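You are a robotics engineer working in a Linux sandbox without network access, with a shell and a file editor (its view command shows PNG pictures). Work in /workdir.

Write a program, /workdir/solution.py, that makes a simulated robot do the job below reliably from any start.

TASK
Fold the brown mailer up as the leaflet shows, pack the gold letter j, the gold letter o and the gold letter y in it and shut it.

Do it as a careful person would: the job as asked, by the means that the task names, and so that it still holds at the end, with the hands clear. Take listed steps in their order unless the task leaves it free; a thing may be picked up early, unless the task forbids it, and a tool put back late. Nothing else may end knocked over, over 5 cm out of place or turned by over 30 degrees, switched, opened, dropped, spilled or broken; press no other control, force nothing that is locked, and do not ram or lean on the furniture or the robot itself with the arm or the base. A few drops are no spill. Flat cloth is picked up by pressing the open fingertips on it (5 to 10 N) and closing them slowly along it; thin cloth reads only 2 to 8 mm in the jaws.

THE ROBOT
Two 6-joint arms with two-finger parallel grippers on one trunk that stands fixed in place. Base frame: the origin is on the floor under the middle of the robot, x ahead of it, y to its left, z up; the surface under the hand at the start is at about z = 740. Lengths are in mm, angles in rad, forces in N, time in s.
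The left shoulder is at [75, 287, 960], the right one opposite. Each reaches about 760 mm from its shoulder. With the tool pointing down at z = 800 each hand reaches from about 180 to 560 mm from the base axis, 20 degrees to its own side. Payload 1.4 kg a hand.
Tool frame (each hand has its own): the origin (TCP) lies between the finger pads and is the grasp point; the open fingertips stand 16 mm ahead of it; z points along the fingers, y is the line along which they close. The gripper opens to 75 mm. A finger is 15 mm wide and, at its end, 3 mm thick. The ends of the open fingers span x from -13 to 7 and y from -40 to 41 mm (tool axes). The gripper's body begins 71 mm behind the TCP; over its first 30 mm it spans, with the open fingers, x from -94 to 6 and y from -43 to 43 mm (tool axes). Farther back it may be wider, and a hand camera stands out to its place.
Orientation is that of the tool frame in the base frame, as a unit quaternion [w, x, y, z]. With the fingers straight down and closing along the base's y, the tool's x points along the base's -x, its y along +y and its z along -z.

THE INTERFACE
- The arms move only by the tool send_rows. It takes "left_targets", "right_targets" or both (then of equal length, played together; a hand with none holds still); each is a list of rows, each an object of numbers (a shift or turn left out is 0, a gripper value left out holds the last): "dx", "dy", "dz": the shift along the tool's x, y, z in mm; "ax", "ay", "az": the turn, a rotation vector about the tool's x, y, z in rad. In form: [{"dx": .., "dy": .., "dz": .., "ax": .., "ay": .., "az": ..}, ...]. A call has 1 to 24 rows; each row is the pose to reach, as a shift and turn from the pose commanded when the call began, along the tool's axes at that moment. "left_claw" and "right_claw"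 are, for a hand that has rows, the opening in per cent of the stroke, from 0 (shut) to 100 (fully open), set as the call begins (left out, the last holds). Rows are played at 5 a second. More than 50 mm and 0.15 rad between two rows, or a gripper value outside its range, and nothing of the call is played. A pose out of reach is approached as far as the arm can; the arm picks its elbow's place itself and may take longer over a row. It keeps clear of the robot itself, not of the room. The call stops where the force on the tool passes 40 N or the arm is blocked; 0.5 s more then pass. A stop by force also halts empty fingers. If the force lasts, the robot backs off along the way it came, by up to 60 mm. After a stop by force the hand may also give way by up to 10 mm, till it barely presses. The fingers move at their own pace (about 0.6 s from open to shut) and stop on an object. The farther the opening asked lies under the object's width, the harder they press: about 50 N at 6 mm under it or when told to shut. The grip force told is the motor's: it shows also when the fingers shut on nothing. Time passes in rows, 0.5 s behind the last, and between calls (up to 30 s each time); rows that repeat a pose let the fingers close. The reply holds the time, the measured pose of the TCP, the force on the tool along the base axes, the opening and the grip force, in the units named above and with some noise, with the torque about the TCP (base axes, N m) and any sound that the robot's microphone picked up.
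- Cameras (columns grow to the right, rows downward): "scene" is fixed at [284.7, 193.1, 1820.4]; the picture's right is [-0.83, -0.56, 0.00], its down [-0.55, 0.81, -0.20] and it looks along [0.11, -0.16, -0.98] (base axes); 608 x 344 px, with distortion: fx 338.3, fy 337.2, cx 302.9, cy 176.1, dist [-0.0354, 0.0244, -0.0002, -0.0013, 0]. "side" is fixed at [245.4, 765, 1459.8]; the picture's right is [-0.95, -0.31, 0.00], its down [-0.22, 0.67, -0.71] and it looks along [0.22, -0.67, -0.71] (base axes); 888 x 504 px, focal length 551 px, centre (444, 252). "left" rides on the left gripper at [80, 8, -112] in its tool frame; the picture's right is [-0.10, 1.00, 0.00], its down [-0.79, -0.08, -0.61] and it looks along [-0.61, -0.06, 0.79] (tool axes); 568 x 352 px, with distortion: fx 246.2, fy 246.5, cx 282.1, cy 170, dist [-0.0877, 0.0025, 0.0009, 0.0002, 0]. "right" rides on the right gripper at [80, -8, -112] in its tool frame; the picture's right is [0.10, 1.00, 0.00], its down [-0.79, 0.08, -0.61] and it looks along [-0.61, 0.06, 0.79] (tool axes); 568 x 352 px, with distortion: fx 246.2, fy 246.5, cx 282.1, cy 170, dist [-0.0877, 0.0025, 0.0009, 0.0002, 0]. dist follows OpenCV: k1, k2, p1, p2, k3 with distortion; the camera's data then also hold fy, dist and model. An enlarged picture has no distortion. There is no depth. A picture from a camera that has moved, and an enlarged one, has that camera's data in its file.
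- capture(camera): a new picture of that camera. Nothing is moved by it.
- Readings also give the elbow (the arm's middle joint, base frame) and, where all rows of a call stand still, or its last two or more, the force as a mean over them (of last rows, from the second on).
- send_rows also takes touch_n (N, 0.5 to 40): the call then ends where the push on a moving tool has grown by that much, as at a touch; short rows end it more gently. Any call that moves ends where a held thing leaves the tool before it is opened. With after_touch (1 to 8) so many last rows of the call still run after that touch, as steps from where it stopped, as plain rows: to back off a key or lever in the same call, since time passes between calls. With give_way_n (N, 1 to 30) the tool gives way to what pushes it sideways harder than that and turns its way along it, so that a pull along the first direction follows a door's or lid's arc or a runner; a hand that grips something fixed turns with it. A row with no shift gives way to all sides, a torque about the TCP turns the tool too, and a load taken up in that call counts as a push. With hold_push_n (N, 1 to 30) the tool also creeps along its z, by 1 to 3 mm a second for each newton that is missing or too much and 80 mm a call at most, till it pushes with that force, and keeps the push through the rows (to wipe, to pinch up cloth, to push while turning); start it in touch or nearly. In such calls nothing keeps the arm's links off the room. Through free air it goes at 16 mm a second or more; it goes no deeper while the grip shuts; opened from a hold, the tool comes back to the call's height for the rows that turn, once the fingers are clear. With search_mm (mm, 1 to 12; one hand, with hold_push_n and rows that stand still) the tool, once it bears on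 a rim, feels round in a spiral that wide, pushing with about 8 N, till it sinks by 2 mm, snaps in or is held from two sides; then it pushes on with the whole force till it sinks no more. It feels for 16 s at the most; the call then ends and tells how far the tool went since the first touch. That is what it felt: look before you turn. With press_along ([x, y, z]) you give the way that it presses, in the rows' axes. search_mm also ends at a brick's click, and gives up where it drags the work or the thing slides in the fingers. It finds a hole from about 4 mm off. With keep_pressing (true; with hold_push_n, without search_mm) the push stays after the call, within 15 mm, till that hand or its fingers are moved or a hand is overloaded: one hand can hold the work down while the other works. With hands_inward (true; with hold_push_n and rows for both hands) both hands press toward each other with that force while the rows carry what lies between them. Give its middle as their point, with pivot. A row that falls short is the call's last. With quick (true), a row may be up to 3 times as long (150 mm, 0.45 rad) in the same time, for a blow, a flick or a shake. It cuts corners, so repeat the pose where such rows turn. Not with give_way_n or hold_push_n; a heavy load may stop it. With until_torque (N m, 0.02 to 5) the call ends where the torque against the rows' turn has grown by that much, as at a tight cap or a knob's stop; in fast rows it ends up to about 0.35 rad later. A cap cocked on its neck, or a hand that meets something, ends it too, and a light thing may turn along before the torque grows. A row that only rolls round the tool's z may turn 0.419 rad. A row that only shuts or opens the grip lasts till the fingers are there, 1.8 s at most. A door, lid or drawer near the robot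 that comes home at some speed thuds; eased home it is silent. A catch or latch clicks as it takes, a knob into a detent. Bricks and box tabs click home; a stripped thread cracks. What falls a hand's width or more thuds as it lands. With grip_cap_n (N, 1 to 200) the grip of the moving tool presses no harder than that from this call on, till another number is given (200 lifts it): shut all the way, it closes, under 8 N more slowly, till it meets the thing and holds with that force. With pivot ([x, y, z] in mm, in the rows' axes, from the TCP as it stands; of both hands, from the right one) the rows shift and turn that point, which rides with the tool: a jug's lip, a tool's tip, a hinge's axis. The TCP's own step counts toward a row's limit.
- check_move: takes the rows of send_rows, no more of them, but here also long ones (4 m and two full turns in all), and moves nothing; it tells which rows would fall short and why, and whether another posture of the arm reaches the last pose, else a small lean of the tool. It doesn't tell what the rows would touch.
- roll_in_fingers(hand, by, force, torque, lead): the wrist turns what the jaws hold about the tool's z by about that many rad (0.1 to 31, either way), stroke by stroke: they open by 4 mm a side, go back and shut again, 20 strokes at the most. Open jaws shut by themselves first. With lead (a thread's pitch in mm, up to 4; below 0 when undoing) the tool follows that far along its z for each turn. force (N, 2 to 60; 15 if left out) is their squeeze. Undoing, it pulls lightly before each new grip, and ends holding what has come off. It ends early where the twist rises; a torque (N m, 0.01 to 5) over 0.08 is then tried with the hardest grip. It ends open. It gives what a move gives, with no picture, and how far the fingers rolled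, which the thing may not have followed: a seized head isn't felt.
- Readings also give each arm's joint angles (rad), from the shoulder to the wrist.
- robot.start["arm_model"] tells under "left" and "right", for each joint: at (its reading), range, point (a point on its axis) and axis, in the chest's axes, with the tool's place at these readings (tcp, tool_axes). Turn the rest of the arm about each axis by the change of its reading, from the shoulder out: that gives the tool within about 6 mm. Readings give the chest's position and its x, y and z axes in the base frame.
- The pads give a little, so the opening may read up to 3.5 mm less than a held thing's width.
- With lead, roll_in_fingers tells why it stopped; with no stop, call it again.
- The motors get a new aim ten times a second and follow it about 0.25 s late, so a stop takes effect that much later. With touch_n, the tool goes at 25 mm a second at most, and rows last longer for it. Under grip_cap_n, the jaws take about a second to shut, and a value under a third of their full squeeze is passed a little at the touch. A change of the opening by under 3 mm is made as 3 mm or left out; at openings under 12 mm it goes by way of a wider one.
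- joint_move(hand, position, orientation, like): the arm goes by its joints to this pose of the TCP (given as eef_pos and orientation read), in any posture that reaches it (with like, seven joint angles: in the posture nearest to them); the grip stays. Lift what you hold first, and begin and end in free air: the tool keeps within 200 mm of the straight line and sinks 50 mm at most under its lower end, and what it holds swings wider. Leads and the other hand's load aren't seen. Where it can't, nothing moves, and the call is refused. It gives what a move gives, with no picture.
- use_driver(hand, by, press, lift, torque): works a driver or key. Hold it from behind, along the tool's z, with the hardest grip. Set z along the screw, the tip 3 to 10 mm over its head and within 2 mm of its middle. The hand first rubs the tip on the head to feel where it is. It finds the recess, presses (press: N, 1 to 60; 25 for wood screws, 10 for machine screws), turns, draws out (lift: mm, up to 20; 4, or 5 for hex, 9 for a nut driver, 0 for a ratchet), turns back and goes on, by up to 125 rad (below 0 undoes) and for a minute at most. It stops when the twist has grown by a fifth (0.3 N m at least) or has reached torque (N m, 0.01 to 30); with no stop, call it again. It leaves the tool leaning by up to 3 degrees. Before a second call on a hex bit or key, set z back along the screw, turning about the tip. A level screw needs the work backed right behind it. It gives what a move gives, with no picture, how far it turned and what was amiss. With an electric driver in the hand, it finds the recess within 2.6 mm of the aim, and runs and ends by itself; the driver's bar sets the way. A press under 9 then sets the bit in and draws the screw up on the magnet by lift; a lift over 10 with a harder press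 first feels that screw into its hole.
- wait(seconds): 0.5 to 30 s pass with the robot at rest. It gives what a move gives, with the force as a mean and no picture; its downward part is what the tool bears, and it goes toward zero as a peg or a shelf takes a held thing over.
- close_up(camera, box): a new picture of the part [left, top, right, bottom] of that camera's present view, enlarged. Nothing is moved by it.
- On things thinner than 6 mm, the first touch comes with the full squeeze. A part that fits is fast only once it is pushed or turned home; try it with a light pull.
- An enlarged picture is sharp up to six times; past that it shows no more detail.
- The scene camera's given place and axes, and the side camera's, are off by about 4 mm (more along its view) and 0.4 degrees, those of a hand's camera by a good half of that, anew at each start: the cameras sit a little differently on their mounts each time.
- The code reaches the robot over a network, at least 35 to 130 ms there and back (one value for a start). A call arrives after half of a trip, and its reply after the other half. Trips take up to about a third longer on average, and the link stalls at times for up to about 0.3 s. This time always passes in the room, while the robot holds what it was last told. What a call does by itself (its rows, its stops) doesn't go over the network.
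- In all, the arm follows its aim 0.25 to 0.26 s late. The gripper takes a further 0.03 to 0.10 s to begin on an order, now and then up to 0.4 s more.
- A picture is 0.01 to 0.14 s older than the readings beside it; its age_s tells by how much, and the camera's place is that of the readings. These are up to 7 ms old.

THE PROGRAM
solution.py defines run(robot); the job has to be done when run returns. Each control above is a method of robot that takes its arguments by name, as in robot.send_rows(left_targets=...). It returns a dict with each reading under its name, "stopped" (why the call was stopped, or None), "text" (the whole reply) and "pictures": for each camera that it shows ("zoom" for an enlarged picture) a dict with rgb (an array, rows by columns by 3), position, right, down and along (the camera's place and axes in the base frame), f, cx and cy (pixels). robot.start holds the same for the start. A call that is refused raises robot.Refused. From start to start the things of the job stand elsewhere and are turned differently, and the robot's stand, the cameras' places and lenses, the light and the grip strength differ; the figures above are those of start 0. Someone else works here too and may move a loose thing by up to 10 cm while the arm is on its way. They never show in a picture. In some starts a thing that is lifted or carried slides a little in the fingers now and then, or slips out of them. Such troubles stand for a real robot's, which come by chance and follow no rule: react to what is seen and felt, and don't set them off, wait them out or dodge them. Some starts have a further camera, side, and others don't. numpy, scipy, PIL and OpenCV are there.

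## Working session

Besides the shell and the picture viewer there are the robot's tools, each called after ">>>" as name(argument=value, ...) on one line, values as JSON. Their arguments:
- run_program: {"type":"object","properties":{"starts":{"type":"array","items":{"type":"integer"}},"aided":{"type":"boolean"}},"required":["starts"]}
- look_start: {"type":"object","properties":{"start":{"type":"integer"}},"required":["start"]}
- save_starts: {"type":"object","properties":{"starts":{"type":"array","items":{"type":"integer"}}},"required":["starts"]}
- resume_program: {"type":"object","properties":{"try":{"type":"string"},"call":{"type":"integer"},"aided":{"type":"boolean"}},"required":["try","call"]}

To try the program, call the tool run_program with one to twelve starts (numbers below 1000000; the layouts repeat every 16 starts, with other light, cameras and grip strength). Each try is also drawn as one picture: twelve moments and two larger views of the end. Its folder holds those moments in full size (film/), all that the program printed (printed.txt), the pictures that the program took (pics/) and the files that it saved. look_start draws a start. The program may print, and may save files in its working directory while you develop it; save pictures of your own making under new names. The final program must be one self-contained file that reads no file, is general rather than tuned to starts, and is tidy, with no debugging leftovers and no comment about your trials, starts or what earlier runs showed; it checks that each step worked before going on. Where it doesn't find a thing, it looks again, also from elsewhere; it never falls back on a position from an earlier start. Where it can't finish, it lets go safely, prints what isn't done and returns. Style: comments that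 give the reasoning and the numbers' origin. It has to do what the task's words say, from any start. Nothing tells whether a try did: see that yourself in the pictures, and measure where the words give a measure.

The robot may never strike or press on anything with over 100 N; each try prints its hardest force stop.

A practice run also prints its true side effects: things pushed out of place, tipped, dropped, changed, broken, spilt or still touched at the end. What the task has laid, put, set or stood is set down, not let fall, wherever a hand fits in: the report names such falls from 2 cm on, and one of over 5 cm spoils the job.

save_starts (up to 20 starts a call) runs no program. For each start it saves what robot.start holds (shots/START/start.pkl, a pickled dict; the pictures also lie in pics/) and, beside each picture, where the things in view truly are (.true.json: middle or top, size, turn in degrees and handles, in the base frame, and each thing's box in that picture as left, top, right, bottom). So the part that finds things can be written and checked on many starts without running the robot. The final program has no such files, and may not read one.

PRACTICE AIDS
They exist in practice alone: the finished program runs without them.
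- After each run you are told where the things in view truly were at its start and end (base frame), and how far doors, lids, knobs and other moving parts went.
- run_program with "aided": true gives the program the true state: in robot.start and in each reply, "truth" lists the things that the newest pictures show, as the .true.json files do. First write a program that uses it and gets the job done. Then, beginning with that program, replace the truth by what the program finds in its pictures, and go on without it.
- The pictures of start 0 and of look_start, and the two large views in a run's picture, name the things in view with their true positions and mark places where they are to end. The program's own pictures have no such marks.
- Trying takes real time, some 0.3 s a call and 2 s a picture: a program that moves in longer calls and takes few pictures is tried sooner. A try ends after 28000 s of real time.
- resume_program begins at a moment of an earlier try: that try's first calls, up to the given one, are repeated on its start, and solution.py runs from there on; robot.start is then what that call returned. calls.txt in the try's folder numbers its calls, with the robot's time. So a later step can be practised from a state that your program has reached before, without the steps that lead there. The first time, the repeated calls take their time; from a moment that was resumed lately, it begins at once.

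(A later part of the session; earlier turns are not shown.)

```bash
cd /workdir/dev; cat k9_job.py k5_letters.py
```

```text
from k8_fold import *  # DEV

FIRST_EAR = ("back ear", 1)
EARS = (FIRST_EAR, ("back ear", -1), ("front ear", -1), ("front ear", 1))
SLOTS = (54, 0, -54)       # the letters' places across the floor

# Places on the table where both arms have the reach and the wrist travel for a step.
LEFT_WALL_PLACE, RIGHT_WALL_PLACE, PACKING_PLACE = station(388, 190, 22), station(382, 168, 22), station(378, 145, 0)


class Job(Folding):
    """Each step does what is still missing of its part, so that it can be repeated after a setback."""

    def __init__(self, robot):
        super().__init__(robot)
        self.ear_place = None
        self.letters, self.packed = {}, {}

    def lying(self, names, least):
        return [name for name in names if self.angles.get(name, 0) < least]

    def stand(self, names, least):
        self.survey(*names)
        return not self.lying(names, least)

    def locate(self):
        """The blank on the table is the measure for everything: the scene camera and both arms are fitted to it."""
        for arm in (self.right, self.left):
            self.hands.jump(arm, parking_place(arm))
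        self.scene_error = np.eye(4)
        fit = self.find_mailer(spread=IN_SCENE, turns=range(-180, 180, 5))
        self.settle(fit)
        self.scene_error = self.box @ inv(fit.box)
        for arm in (self.left, self.right):
            if not any(self.calibrate(arm) for _ in range(3)):
                raise Unfinished(f"the {arm.hand} hand's camera does not make out the blank")

    def carry_by_ear(self, goal):
        for _ in range(3):
            if gap(self.box, goal) > 16:
                grip = self.ear_grip(FIRST_EAR, self.angles.get("back", 0), 15)
                self.park(self.right)
                self.pinch(self.left, grip, up(grip, 70))
                self.slide(self.left, grip, goal)
                self.let_go(self.left)
                self.look()

    def stand_first_ear(self):
        self.hold_down(self.right, [0, -235, CARD])
        self.straddle(FIRST_EAR)
        self.fold_ear(self.left, FIRST_EAR)
        self.lift_off(self.right)

    def stand_ears(self):
        left, right = self.left, self.right
        if self.ear_place is None:      # 15 mm to the left keeps the turning blank off what lies to its right
            self.ear_place = station(np.clip(self.box[0, 3], 372, 405), max(self.box[1, 3] + 15, 200), 0)
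        self.carry_by_ear(self.ear_place)
        ears = self.lying(EARS, 65)
        for name in self.lying([("inner", 1), ("inner", -1)], 5) + self.lying(ears, 35):
            self.straddle(name)
        for arm, spot, banks in ((left, [0, -140, CARD], (22, 10)), (right, [-20, 60, CARD], (40, 25, 10))):
            own, other = [ear for ear in ears[::-1] if ear[1] == arm.side], self.hands.other(arm)
            if own:
                self.hold_down(other, spot, banks)
                for ear in own:
                    self.fold_ear(arm, ear)
                self.lift_off(other)
                self.park(other)

    def crease_flaps(self):
        self.carry_by_ear(self.ear_place)
        for arm, peak in ((self.left, 92), (self.right, 56)):
            other = self.hands.other(arm)
            if self.angles.get(("outer", arm.side), 0) < 0.3 * (peak - 25):
                if ("outer", arm.side) in self.angles:      # the finger missed the flap's end before
                    self.straddle(("inner", arm.side))
                self.park(arm)
                self.hold_down(other, [-10, -20 * arm.side, CARD], (25, 12))
                self.raise_flap(arm, peak)
                self.lift_off(other)

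    def flaps_creased(self):
        self.survey(("outer", 1), ("outer", -1))
        return self.angles["outer", 1] > 20 and self.angles["outer", -1] > 8

    def build_left_wall(self):
        if self.angles["outer", 1] < 75:
            # The beam that carries the arms bounds the left hand's press on the rim, by the motors' readings.
            press = self.palm(1, -3, 0, 26)
            places = [shifted(LEFT_WALL_PLACE, [x, 0, 0]) for x in range(0, 26, 5)]
            self.carry_by_ear(next((place for place in places if self.left.margin(place @ press) > 0), places[-1]))
            self.prop_walls()
        self.roll_in(self.left)
        self.lift_off(self.right, 100)

    def build_right_wall(self):
        self.hold_wall(RIGHT_WALL_PLACE)
        self.roll_in(self.right)
        self.park(self.right)
        self.look()
        self.slide(self.left, self.where(self.left), PACKING_PLACE)
        self.leave_wall(self.left)

    def wall_stands(self, side):
        """Seated tabs click; and a flap that is not held springs open, which shows from above.
        The ears let front and back lean out by 4 degrees under one rim, and by 1 or 2 under both."""
        ends = ("back", "front")
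        if self.hands.clicks >= 2:
            self.angles.update({**dict.fromkeys((*flap(side), *EARS), 90), **dict.fromkeys(ends, 87 if side == 1 else 88.5)})
            self.survey(("outer", side))
            self.hands.clicks = 0
            if self.angles["outer", side] > 75:
                self.angles["outer", side] = 90
                self.locked.update(flap(side), () if side == 1 else (*ends, *EARS))
                return True
        self.angles.update(zip(flap(side), (45, 5, 22)))
        self.survey(*ends * (side == 1), *flap(side)[::2])
        if self.angles["outer", side] > 75:      # rolled in, it stands on its tabs beside their slots
            self.angles.update(zip(flap(side), (90, 70, 110)))
        return False

    def plan_packing(self, name, slots):
        """Best first: (cost, slot, arm, frame of the grip, its width, lean, tool when set down, letter's pose then)."""
        letter = self.letters[name]
        others = [other.points() for other in self.letters.values() if other is not letter]
        packed = [other.points() for other in self.packed.values()]
        plans = []
        for arm in (self.right, self.left):
            choices = pick_choices(arm, letter, self.box, others)
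            choices = [c for c in choices if c[2] < 25][:3] + [c for c in choices if c[2] >= 25][:4]
            for slot, (cost, *grip) in itertools.product(slots, choices):
                price, *placing = place_choice(arm, letter, *grip, self.box, slot, packed)
                plans.append((cost + price, slot, arm, *grip, *placing))
            if any(plan[0] < 10 for plan in plans):
                break
        return sorted((plan for plan in plans if plan[0] < np.inf), key=lambda plan: plan[0])

    def pack_letters(self):
        if gap(self.box, PACKING_PLACE) > 30:
            self.hold_wall(PACKING_PLACE)
            self.leave_wall(self.left)
            self.look()
        names = [name for name in LETTERS if name not in self.packed]
        self.letters = self.find_letters(names)
        names = [name for name in LETTERS if name in self.letters]
        for name in names:
            self.packed.pop(name, None)
        slots = sorted(SLOTS, key=lambda v: -min([abs(v - p.place[1, 3]) for p in self.packed.values()], default=0))[:len(names)]
        costs = {(name, plan[1]): plan[0] for name in names for plan in self.plan_packing(name, slots)[::-1]}
        slots = min(itertools.permutations(slots), key=lambda order: sum(costs.get(key, 50) for key in zip(names, order)))
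        for name, slot in zip(names, slots):
            plans = self.plan_packing(name, [slot])
            if not plans:
                raise Setback(f"no hand can take the letter {name}")
            self.note("plan %s %.1f slot %d w%d lean %d" % (name, plans[0][0], slot, plans[0][4], plans[0][5]), arm=plans[0][2])  # DEV
            self.pack(self.letters[name], *plans[0][2:])

    def pack(self, letter, arm, frame, width, lean, down, lying):
        def check_grip():
            expect(arm.width > 3, f"the letter {letter.name} is not in the fingers")

        self.park(self.hands.other(arm))
        self.travel(arm, inv(self.box) @ backed_off(pad_at(letter.place @ frame, lean), 95), min(width + 22, 75))
        seen = self.see_letter(arm, letter)
        if seen.score < 0.6 or gap(seen.place, letter.place, 40) > 28:
            raise Setback(f"the letter {letter.name} has been moved")
        grip = pad_at(seen.place @ frame, lean)
        self.reach(arm, [inv(self.box) @ backed_off(grip, distance) for distance in (70, 30, 8, 0)])
        self.go(arm, inv(self.box) @ arm.aim, jaws=0, grip_cap_n=9, rest=6)      # the letters are soft
        self.note("grip " + letter.name)  # DEV
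        check_grip()
        load = letter.points(inv(pad_at(frame, lean))) * 1.25
        try:
            self.go(arm, inv(self.box) @ up(grip, 30), 60)
            check_grip()
            for _ in range(3):
                self.travel(arm, up(down, 100), load=load, speed=170)
                check_grip()
                if self.look() < 10:
                    break
            self.reach(arm, [up(down, height) for height in (90, 24, 6, -1)])
        except Setback:
            if arm.width > 3:      # back to where it lay, so that letting go does not drop it
                self.travel(arm, inv(self.box) @ up(grip, 30), load=load, speed=120)
                self.go(arm, inv(self.box) @ grip, 60)
            raise
        self.note("down " + letter.name)  # DEV
        check_grip()
        self.go(arm, inv(self.box) @ arm.aim, jaws=width + 10, grip_cap_n=200, rest=1)
        self.go(arm, [backed_off(self.where(arm), 20), up(down, 100)], 120)
        self.packed[letter.name] = Letter(letter.name, letter.line, lying)
        del self.letters[letter.name]

    def letters_packed(self):
        """A letter that was set down inside, but is not made out there, must at least not be seen outside."""
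        self.survey()
        inside = self.look_inside()
        for name, letter in inside.items():
            self.packed[name] = Letter(name, letter.line, inv(self.box) @ letter.place)
        if len(inside) < len(LETTERS):
            for name in self.find_letters([]):
                self.packed.pop(name, None)
        return len(self.packed) == len(LETTERS)

    def fold_wings(self):
        for arm in (self.right, self.left):
            other = self.hands.other(arm)
            if self.lying([("wing", arm.side)], 68):
                self.hold_lid(other)
                self.fold_wing(arm)
                self.park(arm)
                self.release_lid(other)
                self.park(other)

    def fold_tuck(self):
        self.hold_lid(self.right)
        self.crease_tuck(self.right)

    def close_lid(self):
        self.shut_lid(self.left)

    def lid_shut(self):
        """Brown furniture behind the mailer can make a shut lid look ajar, but not the other way round."""
        self.survey("lid", "tuck")
        views = ((self.left, pose([-10, 190, 112], attitude(-90, 32))), (self.right, pose([-20, -180, 140], attitude(75, 22))),
                 (self.left, pose([-25, 165, 150], attitude(-72, 15))))
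        self.angles["lid"] = next((angle for angle in itertools.starmap(self.lid_angle, views) if angle > 86), self.angles["lid"] - 10)
        if self.angles["lid"] > 86: [self.lid_angle(*view) for view in views[1:]]  # DEV
        return self.angles["lid"] > 86 and self.angles["tuck"] > 70

    def steps(self):
        """What is to be done, in the leaflet's order, how, and the check that it has been."""
        return [
            ("standing the first ear up", self.stand_first_ear, lambda: self.stand([FIRST_EAR], 65)),
            ("standing the other ears up", self.stand_ears, lambda: self.stand(EARS, 65)),
            ("creasing the side flaps", self.crease_flaps, self.flaps_creased),
            ("raising front and back and locking the left wall", self.build_left_wall, lambda: self.wall_stands(1)),
            ("locking the right wall", self.build_right_wall, lambda: self.wall_stands(-1)),
            ("packing the letters", self.pack_letters, self.letters_packed),
            ("folding the lid's wings in", self.fold_wings, lambda: self.stand([("wing", 1), ("wing", -1)], 68)),
            ("folding the tuck flap", self.fold_tuck, lambda: self.stand(["tuck"], 25)),
            ("shutting the lid", self.close_lid, self.lid_shut),
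        ]

    def attempt(self, what, action, check):
        for _ in range(4):
            for part in (action, check):
                try:
                    if part():
                        return
                except Setback as setback:
                    print(f"Setback in {what}: {setback}.")
                    self.retreat()
        raise Unfinished(f"{what} did not work in four attempts")


def run(robot):
    job = Job(robot)
    steps = job.steps()
    try:
        job.locate()
        while steps:
            job.attempt(*steps[0])
            steps.pop(0)
    except (Unfinished, Setback, robot.Refused) as trouble:
        with contextlib.suppress(Setback, robot.Refused):
            job.retreat()
        print(f"Stopped: {trouble}.  Not done: {'; '.join(step[0] for step in steps)}.")
    else:
        print("The mailer is folded up, holds the three letters and is shut.")
from k4_arm import *  # DEV

# --------------------------------------------------------------------------
# The letters: flat prisms whose strokes have round ends.  Their centre lines
# were measured on enlarged pictures; a letter's frame lies on its underside.
# --------------------------------------------------------------------------

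LETTER_THICK, STROKE = 16.0, 7.7


def centre_line(corners):
    return np.concatenate([np.linspace(a, b, int(np.hypot(*np.subtract(a, b)) / 1.2) + 2)
                           for a, b in zip(corners, corners[1:])])


LETTERS = {
    "j": centre_line([(14.3, 20.8), (14.3, -8), (12, -15), (7, -19.5), (0, -20.8), (-7, -19.5), (-12, -15), (-14.3, -9)]),
    "o": centre_line([(14.8 * np.cos(a), 20.8 * np.sin(a)) for a in np.linspace(0, 2 * np.pi, 25)]),
    "y": centre_line([(0, -20.8), (0, -0.5), (14.8, 20.8), (0, -0.5), (-14.8, 20.8)]),
}
PAD = np.array([-3.5, 0, 8.5])         # middle of the part of a finger that meets a letter (tool axes)


class Letter:
    def __init__(self, name, line, place, score=0.0):
        self.name, self.line, self.place, self.score = name, line, place, score

    def points(self, place=None):
        return apply(self.place if place is None else place, np.pad(self.line[::3], ((0, 0), (0, 1))))


def search_letter(photo, guess, radius, turn):
    """Where, within radius and turn (degrees) of the guess, gold best fills the letter's shape and leaves a border
    of 5 mm free.  A perfect match scores 1.  Only what is gold from underside to top is the letter's footprint."""
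    def search(place, radius, step, turns):
        grid = level_grid(place[:3, 3], radius + 36, step)
        gold = np.min([sample(photo.gold, photo.pixels(grid + [0, 0, z])) for z in (0, 8, LETTER_THICK)], 0)
        for heading in heading_of(place) + turns:
            off = cKDTree(guess.line).query((level_grid(0, 36, step) @ rz(heading * DEG))[..., :2])[0] - STROKE
            shape = np.clip(-off / step, -1, 1) * (off < 5)
            scores = cv2.matchTemplate(gold.astype(np.float32), shape.astype(np.float32), cv2.TM_CCORR)
            _, score, _, cell = cv2.minMaxLoc(scores)
            at = place[:3, 3] + [*(np.array(cell) - len(scores) // 2) * step, 0]
            yield Letter(guess.name, guess.line, pose(at, rz(heading * DEG)), score / shape[shape > 0].sum())

    rough = max(search(guess.place, radius, 2, np.arange(-turn, turn + 1, 12)), key=lambda letter: letter.score)
    return max(search(rough.place, 4, 0.75, np.arange(-10, 11, 2)), key=lambda letter: letter.score)


def read_letters(views, radius, least):
    """The letters that are seen near some spots.  views: (photo, spot).  The best matches take their places first,
    since a j also fits much of an o.  A j may lie on its face."""
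    shapes = [*LETTERS.items(), ("j", LETTERS["j"] * [-1, 1])]
    matches = [search_letter(photo, Letter(name, line, pose(spot)), radius, 180)
               for photo, spot in views for name, line in shapes]
    found = {}
    for letter in sorted(matches, key=lambda letter: -letter.score):
        if letter.score > least and all(gap(letter.place, other.place, 0) > 20 for other in found.values()):
            found.setdefault(letter.name, letter)
    return found


def letter_grips(letter):
    """(cost, frame, width) of grips from outside; the jaws close along the frame's y.
    A grip is good if the pads meet square faces, also when they are 4 mm off."""
    grips = []
    for turn in range(0, 180, 15):
        along, across = (letter.line @ rz(turn * DEG)[:2, :2]).T

        def contacts(at):
            past_pad = np.maximum(np.abs(along - at) - 10, 0)
            bulge = np.where(past_pad < STROKE, np.sqrt(np.abs(STROKE ** 2 - past_pad ** 2)), -np.inf)
            low, high = np.argmin(across - bulge), np.argmax(across + bulge)
            return across[low] - bulge[low], across[high] + bulge[high], max(past_pad[[low, high]]) / STROKE

        found = []
        for at in np.arange(along.min() + 2, along.max() - 1, 2.0):
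            low, high, slant = np.array([contacts(at + off) for off in (0, -4, 4)]).T
            if slant[0] < 0.3 and slant.max() < 0.6 and np.ptp(high - low) < 5:
                width = high[0] - low[0]
                frame = pose(matrix=rz(turn * DEG)) @ pose([at, (low[0] + high[0]) / 2, 0])
                found.append((2 * slant.mean() + abs(at) / 60 + max(width - 45, 0) / 25, frame, width))
        for narrow in (True, False):
            grips += sorted((g for g in found if (g[2] < 30) == narrow), key=lambda g: g[0])[:1]
    return grips


def wall_clearance(points):
    """Least distance of points (mailer's frame; last but one axis) to the standing walls, lid and wings."""
    points = np.abs(points) * [0, 1, 0] + points * [1, 0, 1]
    slabs = (([-63, 0, 0], [-60, 100, 78]), ([-63, 90, 0], [63, 100, 78]), ([60, 0, 0], [63, 90, 266]),
             ([60, 0, 78], [63, WING_END, 192]))
    return np.min([np.linalg.norm(np.maximum(np.maximum(low - points, points - high), 0), axis=-1).min(-1)
                   for low, high in slabs], 0)


def gap_to(points, others):
    """Least level distance from points (last but one axis) to the strokes of other letters."""
    if not others:
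        return np.full(points.shape[:-2], 50.0)
    distance = cKDTree(np.concatenate(others)[:, :2]).query(points[..., :2])[0]
    return distance.min(-1) - STROKE


def pad_at(frame, lean, height=LETTER_THICK / 2 + 2):
    axes = attitude(0, lean)
    return frame @ pose([0, 0, height] - axes @ PAD, axes)


def backed_off(tool, distance):
    return tool @ pose([0, 0, -distance])


def pick_choices(arm, letter, box, others):
    """(cost, frame on the letter, width, lean) of the ways in which the arm can take a letter, best first."""
    choices = []
    for cost, grip, width in letter_grips(letter):
        points = hand_points(min(width + 22, 75))
        for frame in (grip, grip @ pose(matrix=rz(np.pi))):
            for lean in (5, 15, 25, 33, 40, 46):
                tool = pad_at(letter.place @ frame, lean)
                if inverse(arm.side, tool)[1] < 0:
                    continue
                room = min(arm.margin(t) for t in (tool, backed_off(tool, 95)))
                placed = apply(tool, points)
                free = min(gap_to(placed[placed[:, 2] < letter.place[2, 3] + LETTER_THICK + 3], others),
                           *(wall_clearance(apply(inv(box) @ backed_off(tool, d), points)) - 6 for d in (0, 50, 95)))
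                if room > 0.02 and free > 2:
                    choices.append((cost + abs(lean - 25) / 30 + max(0.15 - room, 0) * 10 + max(8 - free, 0) / 4,
                                    frame, width, lean))
    return sorted(choices, key=lambda choice: choice[0])


def place_choice(arm, letter, frame, width, lean, box, slot, packed):
    """(cost, tool, the letter's pose) in the mailer's frame for setting a held letter down near v = slot.
    It stays 12 mm off the walls, where wings and tuck come down.  The fingers are thick at their roots,
    so near a side wall they have to lean toward it; the letter then settles by up to a centimetre."""
    spots = np.array([(u, v, CARD) for u in range(-36, 37, 6) for v in slot + np.arange(-32, 33, 4)])
    points = hand_points(width + 10)
    held = inv(pad_at(frame, lean))
    rim = np.concatenate([letter.points(held @ pose(STROKE * rz(a)[:, 0])) for a in np.arange(6) * np.pi / 3])
    best = (np.inf, None, None)
    for heading in range(-105, 106, 15):
        lying = pose(matrix=rz(heading * DEG)) @ inv(frame)
        strokes = letter.points(lying) + spots[:, None]
        inside = np.min([strokes[..., 0] + 60, 66 - strokes[..., 0], 90 - np.abs(strokes[..., 1])], 0).min(1) - STROKE
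        cost = (np.maximum(13 - inside, 0) / 2 + np.maximum(5 - gap_to(strokes, packed) + STROKE, 0) / 3
                + ((lying[1, 3] + spots[:, 1] - slot) / 7) ** 2)
        good = np.argsort(cost)[:50]
        for tilt, bank in itertools.product((0, -8, 8, -16, 16), (0, 9, 17, 25) if slot else (0, -9, 9)):
            axes = attitude(heading, lean + tilt, bank * np.sign(slot + 1))
            tool = pose(-axes @ PAD, axes)
            tool[2, 3] -= apply(tool, np.r_[rim, points[:12]])[:, 2].min()
            slanted = (tilt ** 2 + bank ** 2) / 20 ** 2
            if cost[good[0]] + slanted > best[0] or inverse(arm.side, box @ shifted(tool, [0, slot, 0]))[1] < -0.2:
                continue
            hand = apply(tool, points) + spots[good, None]
            low = hand[:, hand[0, :, 2] < CARD + LETTER_THICK + 3]
            total = (cost[good] + slanted + np.maximum(14 - wall_clearance(hand), 0) ** 2 / 16
                     + np.maximum(3 - gap_to(low, packed), 0) / 3)
            for k in np.argsort(total)[:8]:
                if total[k] >= best[0]:
                    break
                there = shifted(tool, spots[good[k]])
                room = min(inverse(arm.side, box @ shifted(there, [0, 0, z]))[1] for z in (0, 100))
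                price = total[k] + max(0.2 - room, 0) * 12
                if room > 0.08 and price < best[0]:
                    best = (price, there, shifted(lying, spots[good[k]]))
    return best
```

```bash
cd /workdir/dev; cat xlib.py x21.py mk.sh lg.sh t11.py; cat k2_model.py
```

```text
from k9_job import *  # DEV
import pickle, time, os, sys, traceback
np.set_printoptions(precision=1,suppress=True,linewidth=200)
NAME={'front wall':'front','back wall':'back','lid':'lid','tuck flap':'tuck','front ear':'front ear','back ear':'back ear','outer wall':'outer','wall top':'rim','inner wall':'inner','lid wing':'wing'}
CODE={'front':'F','back':'B','lid':'Lid','tuck':'Tk','front ear':'fe','back ear':'be','outer':'o','rim':'t','inner':'i','wing':'w'}
def code(n): return CODE[n] if isinstance(n,str) else ('L' if n[1]>0 else 'R')+CODE[n[0]]
def tang(truth):
    A={}
    for t in truth or []:
        if 'now' in t:
            n=t['name'].replace('brown mailer ','')
            A[(NAME[n.split(' ',1)[1]],1 if n[0]=='l' else -1) if n.startswith(('left ','right ')) else NAME[n]]=t['now']
    return A
def tbox(truth):
    for t in truth or []:
        if t['name']=='brown mailer': return station(*t['centre'][:2],t['yaw']+90),t['tilt']
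    return None,None
def tletters(truth): return {t['name'][-1]:pose(np.array(t['centre'])-[0,0,8],rz(t['yaw']*DEG)) for t in truth or [] if 'gold letter' in t['name']}
def diff(a,b): return untwist(inv(a)@b)[[0,1,5]]*[1,1,57.3]
def xyh(b): return np.r_[b[:2,3],heading_of(b)].round()
def extra(r):
    known=('time_s','left_eef','left_ori','left_wrist','left_ft','left_wid','left_grasp','left_joint a','left_elbow','right_eef','right_ori','right_wrist','right_ft','right_wid','right_grasp','right_joint a','right_elbow','chest','left joints allow','right joints allow','left_mean','right_mean')
    return ' | '.join(l for l in r['text'].split('\n') if l and not l.startswith(known))
def start_variant(robot): return round(robot.start['left_eef_pos'][0]*10)%2
KEEP=('box','angles','locked','scene_error','ear_place','G','calls')
class DevJob(Job):
    def __init__(W,robot,saved=None):
        W.calls=0; W.last='left'; W.dry=getattr(robot,'dry',0) is True; W.truth=None; W.G=None; W.stage=''; W.quiet=('grip','hold','scooped','free','pinch'); W.variant=int(start_variant(robot)); W.out=open('log.txt','w',buffering=1); W.time=0
        start=saved['start'] if saved else robot.start
        class Count:
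            def __getattr__(s,n):
                if n=='start': return start
                f=getattr(robot,n)
                if not callable(f) or n=='Refused': return f
                def g(**k):
                    W.calls+=1; r=f(**k); W.time=r.get('time_s',W.time)
                    for h in('left','right'):
                        if h+'_targets' in k: W.last=h
                    if 'heard' in r or r['stopped'] or 'out of reach' in r['text'] or 'leant' in r['text']: W.log(' *',re.sub(r'stops so far[^|]*','',extra(r))[:200],[f.name for f in traceback.extract_stack()][-6:-3] if r['stopped'] or 'leant' in r['text'] else '')
                    if r.get('truth'): W.truth=r['truth']
                    return r
                return g
        super().__init__(Count()); W.note=W.devnote; W.hands.reply=robot.start
        if saved:
            W.__dict__.update(saved['job']); W.packed={n:Letter(*a) for n,a in saved['packed'].items()}
            for a in(W.left,W.right): a.__dict__.update(saved['arms'][a.hand])
        if W.dry: robot.work=W; globals()['expect']=lambda *a: None
        if W.dry and os.environ.get('CARD'): W.bearing=lambda arm,tool,*a,**k: tool
    def log(W,*a): print(W.calls,*a,file=W.out)
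    def keep(W,name):
        pickle.dump(dict(start={k:v for k,v in W.robot.start.items()},job={k:getattr(W,k) for k in KEEP},packed={n:(l.name,l.line,l.place) for n,l in W.packed.items()},
            arms={a.hand:{**a.__dict__,'sightings':[]} for a in(W.left,W.right)}),open('%s_%d.pkl'%(name,W.calls),'wb'))
        W.log('== kept',name,'t=%.0f'%W.time,W.tstate(W.truth))
    def tstate(W,truth,names=None):
        b,tilt=tbox(truth); A=tang(truth)
        return ('box%s t%.0f '%(xyh(b if W.G is None else W.G@b),tilt) if b is not None and (names is None or 'box' in names) else '')+' '.join('%s=%.0f'%(code(n),a) for n,a in A.items() if (abs(a)>3 if names is None else n in names))
    def devnote(W,tag,*names,arm=None,fit=None,found=None,**k):
        if tag=='travel':
            if k['room']<0 or k['tried']>25: W.log(' travel tight',{a:round(float(b)) for a,b in k.items()}); W.dry and print(W.stage,'travel tight',k,file=sys.stderr)
        elif tag=='look':
            b=tbox(W.truth)[0]
            if b is not None and W.G is None: W.G=W.box@inv(b); W.log('frame',diff(b,W.box))
            e=diff(W.G@b,W.box) if b is not None else np.zeros(3); m=diff(k['before'],W.box)
            if np.abs(e).max()>2 or np.abs(m).max()>3 or fit.share<.85: W.log(' look moved',m,'err',e,'share %.2f'%fit.share,fit.points)
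        elif tag=='survey':
            A=tang(W.truth); W.log('survey',xyh(W.box),' '.join('%s=%.0f/%.0f'%(code(n),W.angles[n],A.get(n,np.nan)) for n in names))
        elif tag=='sighting': W.log('sighting',arm.hand,'%.2f'%fit.share,fit.points,untwist(inv(W.box)@fit.box)*[1,1,1,57,57,57])
        elif found is not None:
            T=tletters(W.truth); G=np.eye(4) if W.G is None else W.G
            W.log(tag,' '.join('%s %.2f %s e%s'%(n,l.score,xyh(inv(W.box)@l.place) if tag=='inside' else xyh(l.place),(xyh(l.place)-xyh(G@T[l.name])) if l.name in T else '?') for n,l in found.items()),
                  {n:apply(inv(W.box)@G,p[:3,3]).round().tolist() for n,p in T.items()} if tag=='inside' else '')
        elif tag=='tips':
            a=W.left; T=W.where(a); W.tips=getattr(W,'tips',[])+['%.1f/%.1f w%.0f F%.0f'%(*[apply(T,[6,s*a.width/2,16])[2] for s in(1,-1)],a.width,a.force[2])]
            if len(W.tips)==3: W.log('tips',*W.tips); W.tips=[]
        elif tag.startswith('seat'):
            a=getattr(W.hands,W.last); T=W.where(a); A=tang(W.hands.reply.get('truth')); s=a.side
            W.log(tag,a.hand[0],apply(T,[0,0,16]).round(),'bank %.0f'%(s*np.degrees(np.arctan2(T[1,2],-T[2,2]))),'F',(W.box[:3,:3].T@a.force).round(),'w',a.width,'%.1f %.1f %.1f'%tuple(A.get((n,s),np.nan) for n in('outer','rim','inner')),'t%.0f'%(tbox(W.hands.reply.get('truth'))[1] or 0))
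        elif tag not in W.quiet:
            a=arm or getattr(W.hands,W.last)
            W.log(tag,a.hand[0],apply(W.where(a),[0,0,16]).round(),'F',(W.box[:3,:3].T@a.force).round(),'w',a.width,W.tstate(W.hands.reply.get('truth'),names))
    def record(W,photo,kind):
        if W.dry: return photo
        p=dict(photo.picture); p['rgb']=cv2.imencode('.png',p['rgb'])[1]
        pickle.dump(dict(kind=kind,call=W.calls,stage=W.stage,pic=p,camera=photo.camera,clear=cv2.imencode('.png',photo.clear)[1],truth=W.truth,G=W.G,box=W.box,angles=dict(W.angles),locked=set(W.locked)),open('shot%03d.pkl'%W.calls,'wb'))
        return photo
    def scene_photo(W,points=None): return W.record(super().scene_photo(points),'scene' if points is None else 'zoom')
    def hand_photo(W,arm): return W.record(super().hand_photo(arm),arm.hand)
    def retreat(W):
        W.log('!! retreat',repr(sys.exc_info()[1]),[f.name for f in traceback.extract_tb(sys.exc_info()[2])][1:5],W.tstate(W.truth)); super().retreat()
class DryJob(DevJob):
    def look(W,*n): return 0
    def survey(W,*n): W.park(W.right,W.left)
    def locate(W):
        import lay; W.box=tbox(lay.things(int(os.environ.get('START',10))).values())[0]
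        for a in(W.right,W.left): W.hands.jump(a,parking_place(a))
        for a in(W.left,W.right):
            V=W.calibration_views(a); print(a.hand,len(V),np.ptp([inverse(a.side,t)[0] for t in V],axis=0).round(1))
            for t in V: W.travel(a,inv(W.box)@t)
            W.park(a)
    def find_letters(W,names):
        import lay; W.park(W.left,W.right); return {n:Letter(n,LETTERS[n],p) for n,p in tletters(lay.things(int(os.environ.get('START',10))).values()).items() if n in names}
    def see_letter(W,arm,l): l.score=1; return l
    def lid_angle(W,*a): super().lid_angle(*a); return 90
    def look_inside(W): super().look_inside(); return {}
    def hand_photo(W,arm):
        p=W.robot.start['pictures'][arm.hand]; ph=Photo(p,arm.tool@arm.mount,W.casts[arm.hand]); ph.hide(finger_parts(arm.tool,arm.width)); return ph
def dev_run(robot,path=None,first=0,last=9,cls=DevJob):
    W=(DryJob if getattr(robot,'dry',0) is True else cls)(robot,path and pickle.load(open(path,'rb')))
    try:
        if not path: W.locate(); W.keep('cal')
        for what,action,check in W.steps()[first:last]:
            W.stage=action.__name__; W.attempt(what,action,check); W.keep(W.stage)
    except (Unfinished,Setback,robot.Refused) as e:
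        with contextlib.suppress(Setback,robot.Refused): W.retreat()
        print('STOPPED',W.calls,W.stage,repr(e)); W.log('STOPPED',repr(e))
    else: print('DONE',W.calls,W.time); W.log('DONE')
    return W
from xlib import *  # DEV
def run(robot):
    dev_run(robot)
#!/bin/bash
# mk.sh xN.py [pkl]: build a dev solution (keeps DEV notes) and dry-run it
cd /workdir/dev; cat $(ls k[0-9]_*.py) xlib.py $1 | grep -v '^from [kx][0-9l].*# DEV$' > ../solution.py
python3 dry.py ${START:-10} ${2:-$(grep -o "/workdir/runs/[^']*pkl" $1 | head -1)}
#!/bin/bash
# lg.sh RUN from-pattern lines
sed -n "/$2/,\$p" /workdir/runs/$1/log.txt | head -${3:-40} | sed 's/ (the readings are from.*//; s/; the commanded pose.*//; s/\. / /g; s/\.\]/]/g; s/  */ /g; s/\[ /[/g; s/out of reach, approached as far as the arm can: row [0-9]*//' | cut -c1-${4:-150}
import re,sys,glob
for f in sorted(glob.glob('/workdir/runs/%s_start*/log.txt'%sys.argv[1])):
    L=open(f).read().split('\n'); print(f.split('/')[-2])
    for i,l in enumerate(L):
        if ' raised ' in l:
            m=re.search(r'raised l \[(.*?)\] F \[(.*?)\] w (\S+) (\w+)=(\S+)',l); t=L[i-1].split('tips')[-1] if 'tips' in L[i-1] else ''
            if not m: print('  ?',l[:100]); continue
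            ok=float(m[5])>30
            if not ok or len(sys.argv)>2: print('  ',l.split()[0],m[4],'OK ' if ok else 'BAD',t,'->',m[1].split()[2],'w',m[3])
from k1_geom import *  # DEV

# --------------------------------------------------------------------------
# The mailer.  Its frame has the origin on the table under the middle of the
# floor, u toward the lid, v to the left.  The figures were measured on
# enlarged pictures of the flat blank; the creases lie in the card's mid-plane.
# --------------------------------------------------------------------------

CARD = 3.0
WALL_U, WALL_HEIGHT = 61.5, 74.5          # creases of the front and back wall
EAR_V, EAR_END = 95.0, 152.3
SIDE_V, RIM_V, INNER_V, SIDE_END = 98.3, 173.3, 180.1, 252.5
LID_U, TUCK_U, TUCK_END = 136.0, 256.0, 324.7
WING_V, WING_END = 86.0, 152.0


def mirrored(half):
    return half + [(u, -v) for u, v in reversed(half)]


def make_panels():
    """name: (parent, a point of the crease, its axis, corners when flat)."""
    panels = {
        "floor": (None, None, None, mirrored([(-WALL_U, SIDE_V), (WALL_U, SIDE_V)])),
        "front": ("floor", (-WALL_U, 0), (0, 1),
                  mirrored([(-127.3, 5), (-131, 8.7), (-LID_U, 10), (-LID_U, EAR_V), (-WALL_U, EAR_V)])),
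        "back": ("floor", (WALL_U, 0), (0, -1), mirrored([(WALL_U, EAR_V), (LID_U, EAR_V)])),
        "lid": ("back", (LID_U, 0), (0, -1), mirrored([(LID_U, WING_V), (TUCK_U, WING_V)])),
        "tuck": ("lid", (TUCK_U, 0), (0, -1),
                 mirrored([(TUCK_U, 82), (304.7, 82), (312.4, 80.5), (318.8, 76.1), (323.2, 69.7), (TUCK_END, 62)])),
    }
    ear = [(134, EAR_V), (132, 127.7), (118, EAR_END), (68.3, EAR_END), (64.3, 148.3), (64.3, EAR_V)]
    wing = [(139, WING_V), (142, 103), (150, 118), (160, 129.5), (170, 139), (189, WING_END), (225.7, WING_END),
            (249.4, WING_V)]
    inner = [(58.3, INNER_V), (55.7, SIDE_END), (44, SIDE_END), (42.5, 255.7), (22, 255.7), (20.5, SIDE_END)]
    for s in (1, -1):
        for name, parent, crease, corners in (
                ("front ear", "front", EAR_V, [(-u, v) for u, v in ear]),
                ("back ear", "back", EAR_V, ear),
                ("wing", "lid", WING_V, wing),
                ("outer", "floor", SIDE_V, [(-62.5, SIDE_V), (-62.5, RIM_V), (62.5, RIM_V), (62.5, SIDE_V)]),
                ("rim", ("outer", s), RIM_V, [(-58.5, RIM_V), (-58.3, INNER_V), (58.3, INNER_V), (58.5, RIM_V)]),
                ("inner", ("rim", s), INNER_V,
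                 inner + [(-u, v) for u, v in reversed(inner)])):
            panels[name, s] = (parent, (0, s * crease), (s, 0), [(u, s * v) for u, v in corners])
    return panels


PANELS = make_panels()


def panel_poses(angles):
    """Where each panel has gone from its flat place, for crease angles in degrees."""
    poses = {"floor": np.eye(4)}
    for name, (parent, point, axis, _) in PANELS.items():
        if parent is not None:
            poses[name] = poses[parent] @ hinge(np.array([*point, CARD / 2]), (*axis, 0), angles.get(name, 0) * DEG)
    return poses


def card_clearance(points, angles):
    """Least distance of points to the panels that are off the table, each taken as a rectangle."""
    least = np.inf
    for name, place in panel_poses(angles).items():
        if not np.allclose(place, np.eye(4)):
            corners, local = np.array(PANELS[name][3]), apply(inv(place), points)
            beyond = np.maximum([*corners.min(0), 0] - local, local - [*corners.max(0), CARD])
            least = min(least, np.linalg.norm(np.maximum(beyond, 0), axis=1).min())
    return least


def panel_edge(corners):
    """Points every 5 mm round a panel, and the edge's direction there (zero within 3 mm of a corner)."""
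    corners = np.c_[corners, np.zeros(len(corners))]
    points, directions = [], []
    for a, b in zip(corners, np.roll(corners, -1, 0)):
        length = np.linalg.norm(b - a)
        steps = np.linspace(3, length - 3, int(length / 5)) if length > 10 else []
        points += [a] + [a + s * unit(b - a) for s in steps]
        directions += [np.zeros(3)] + [unit(b - a)] * len(steps)
    return np.array(points), np.array(directions)


EDGES = {name: panel_edge(panel[3]) for name, panel in PANELS.items()}


def edge_points(box, angles):
    """For each panel, the points of its edge on its lower and on its upper face."""
    return [apply(box @ place, EDGES[name][0] + [[[0, 0, 0]], [[0, 0, CARD]]])
            for name, place in panel_poses(angles).items()]


def edge_directions(box, angles):
    return np.concatenate([EDGES[name][1] @ (box @ place)[:3, :3].T for name, place in panel_poses(angles).items()])


def station(x, y, degrees):
    return pose([x, y, TABLE], rz(degrees * DEG))


def heading_of(place):
    return np.degrees(np.arctan2(place[1, 0], place[0, 0]))
```

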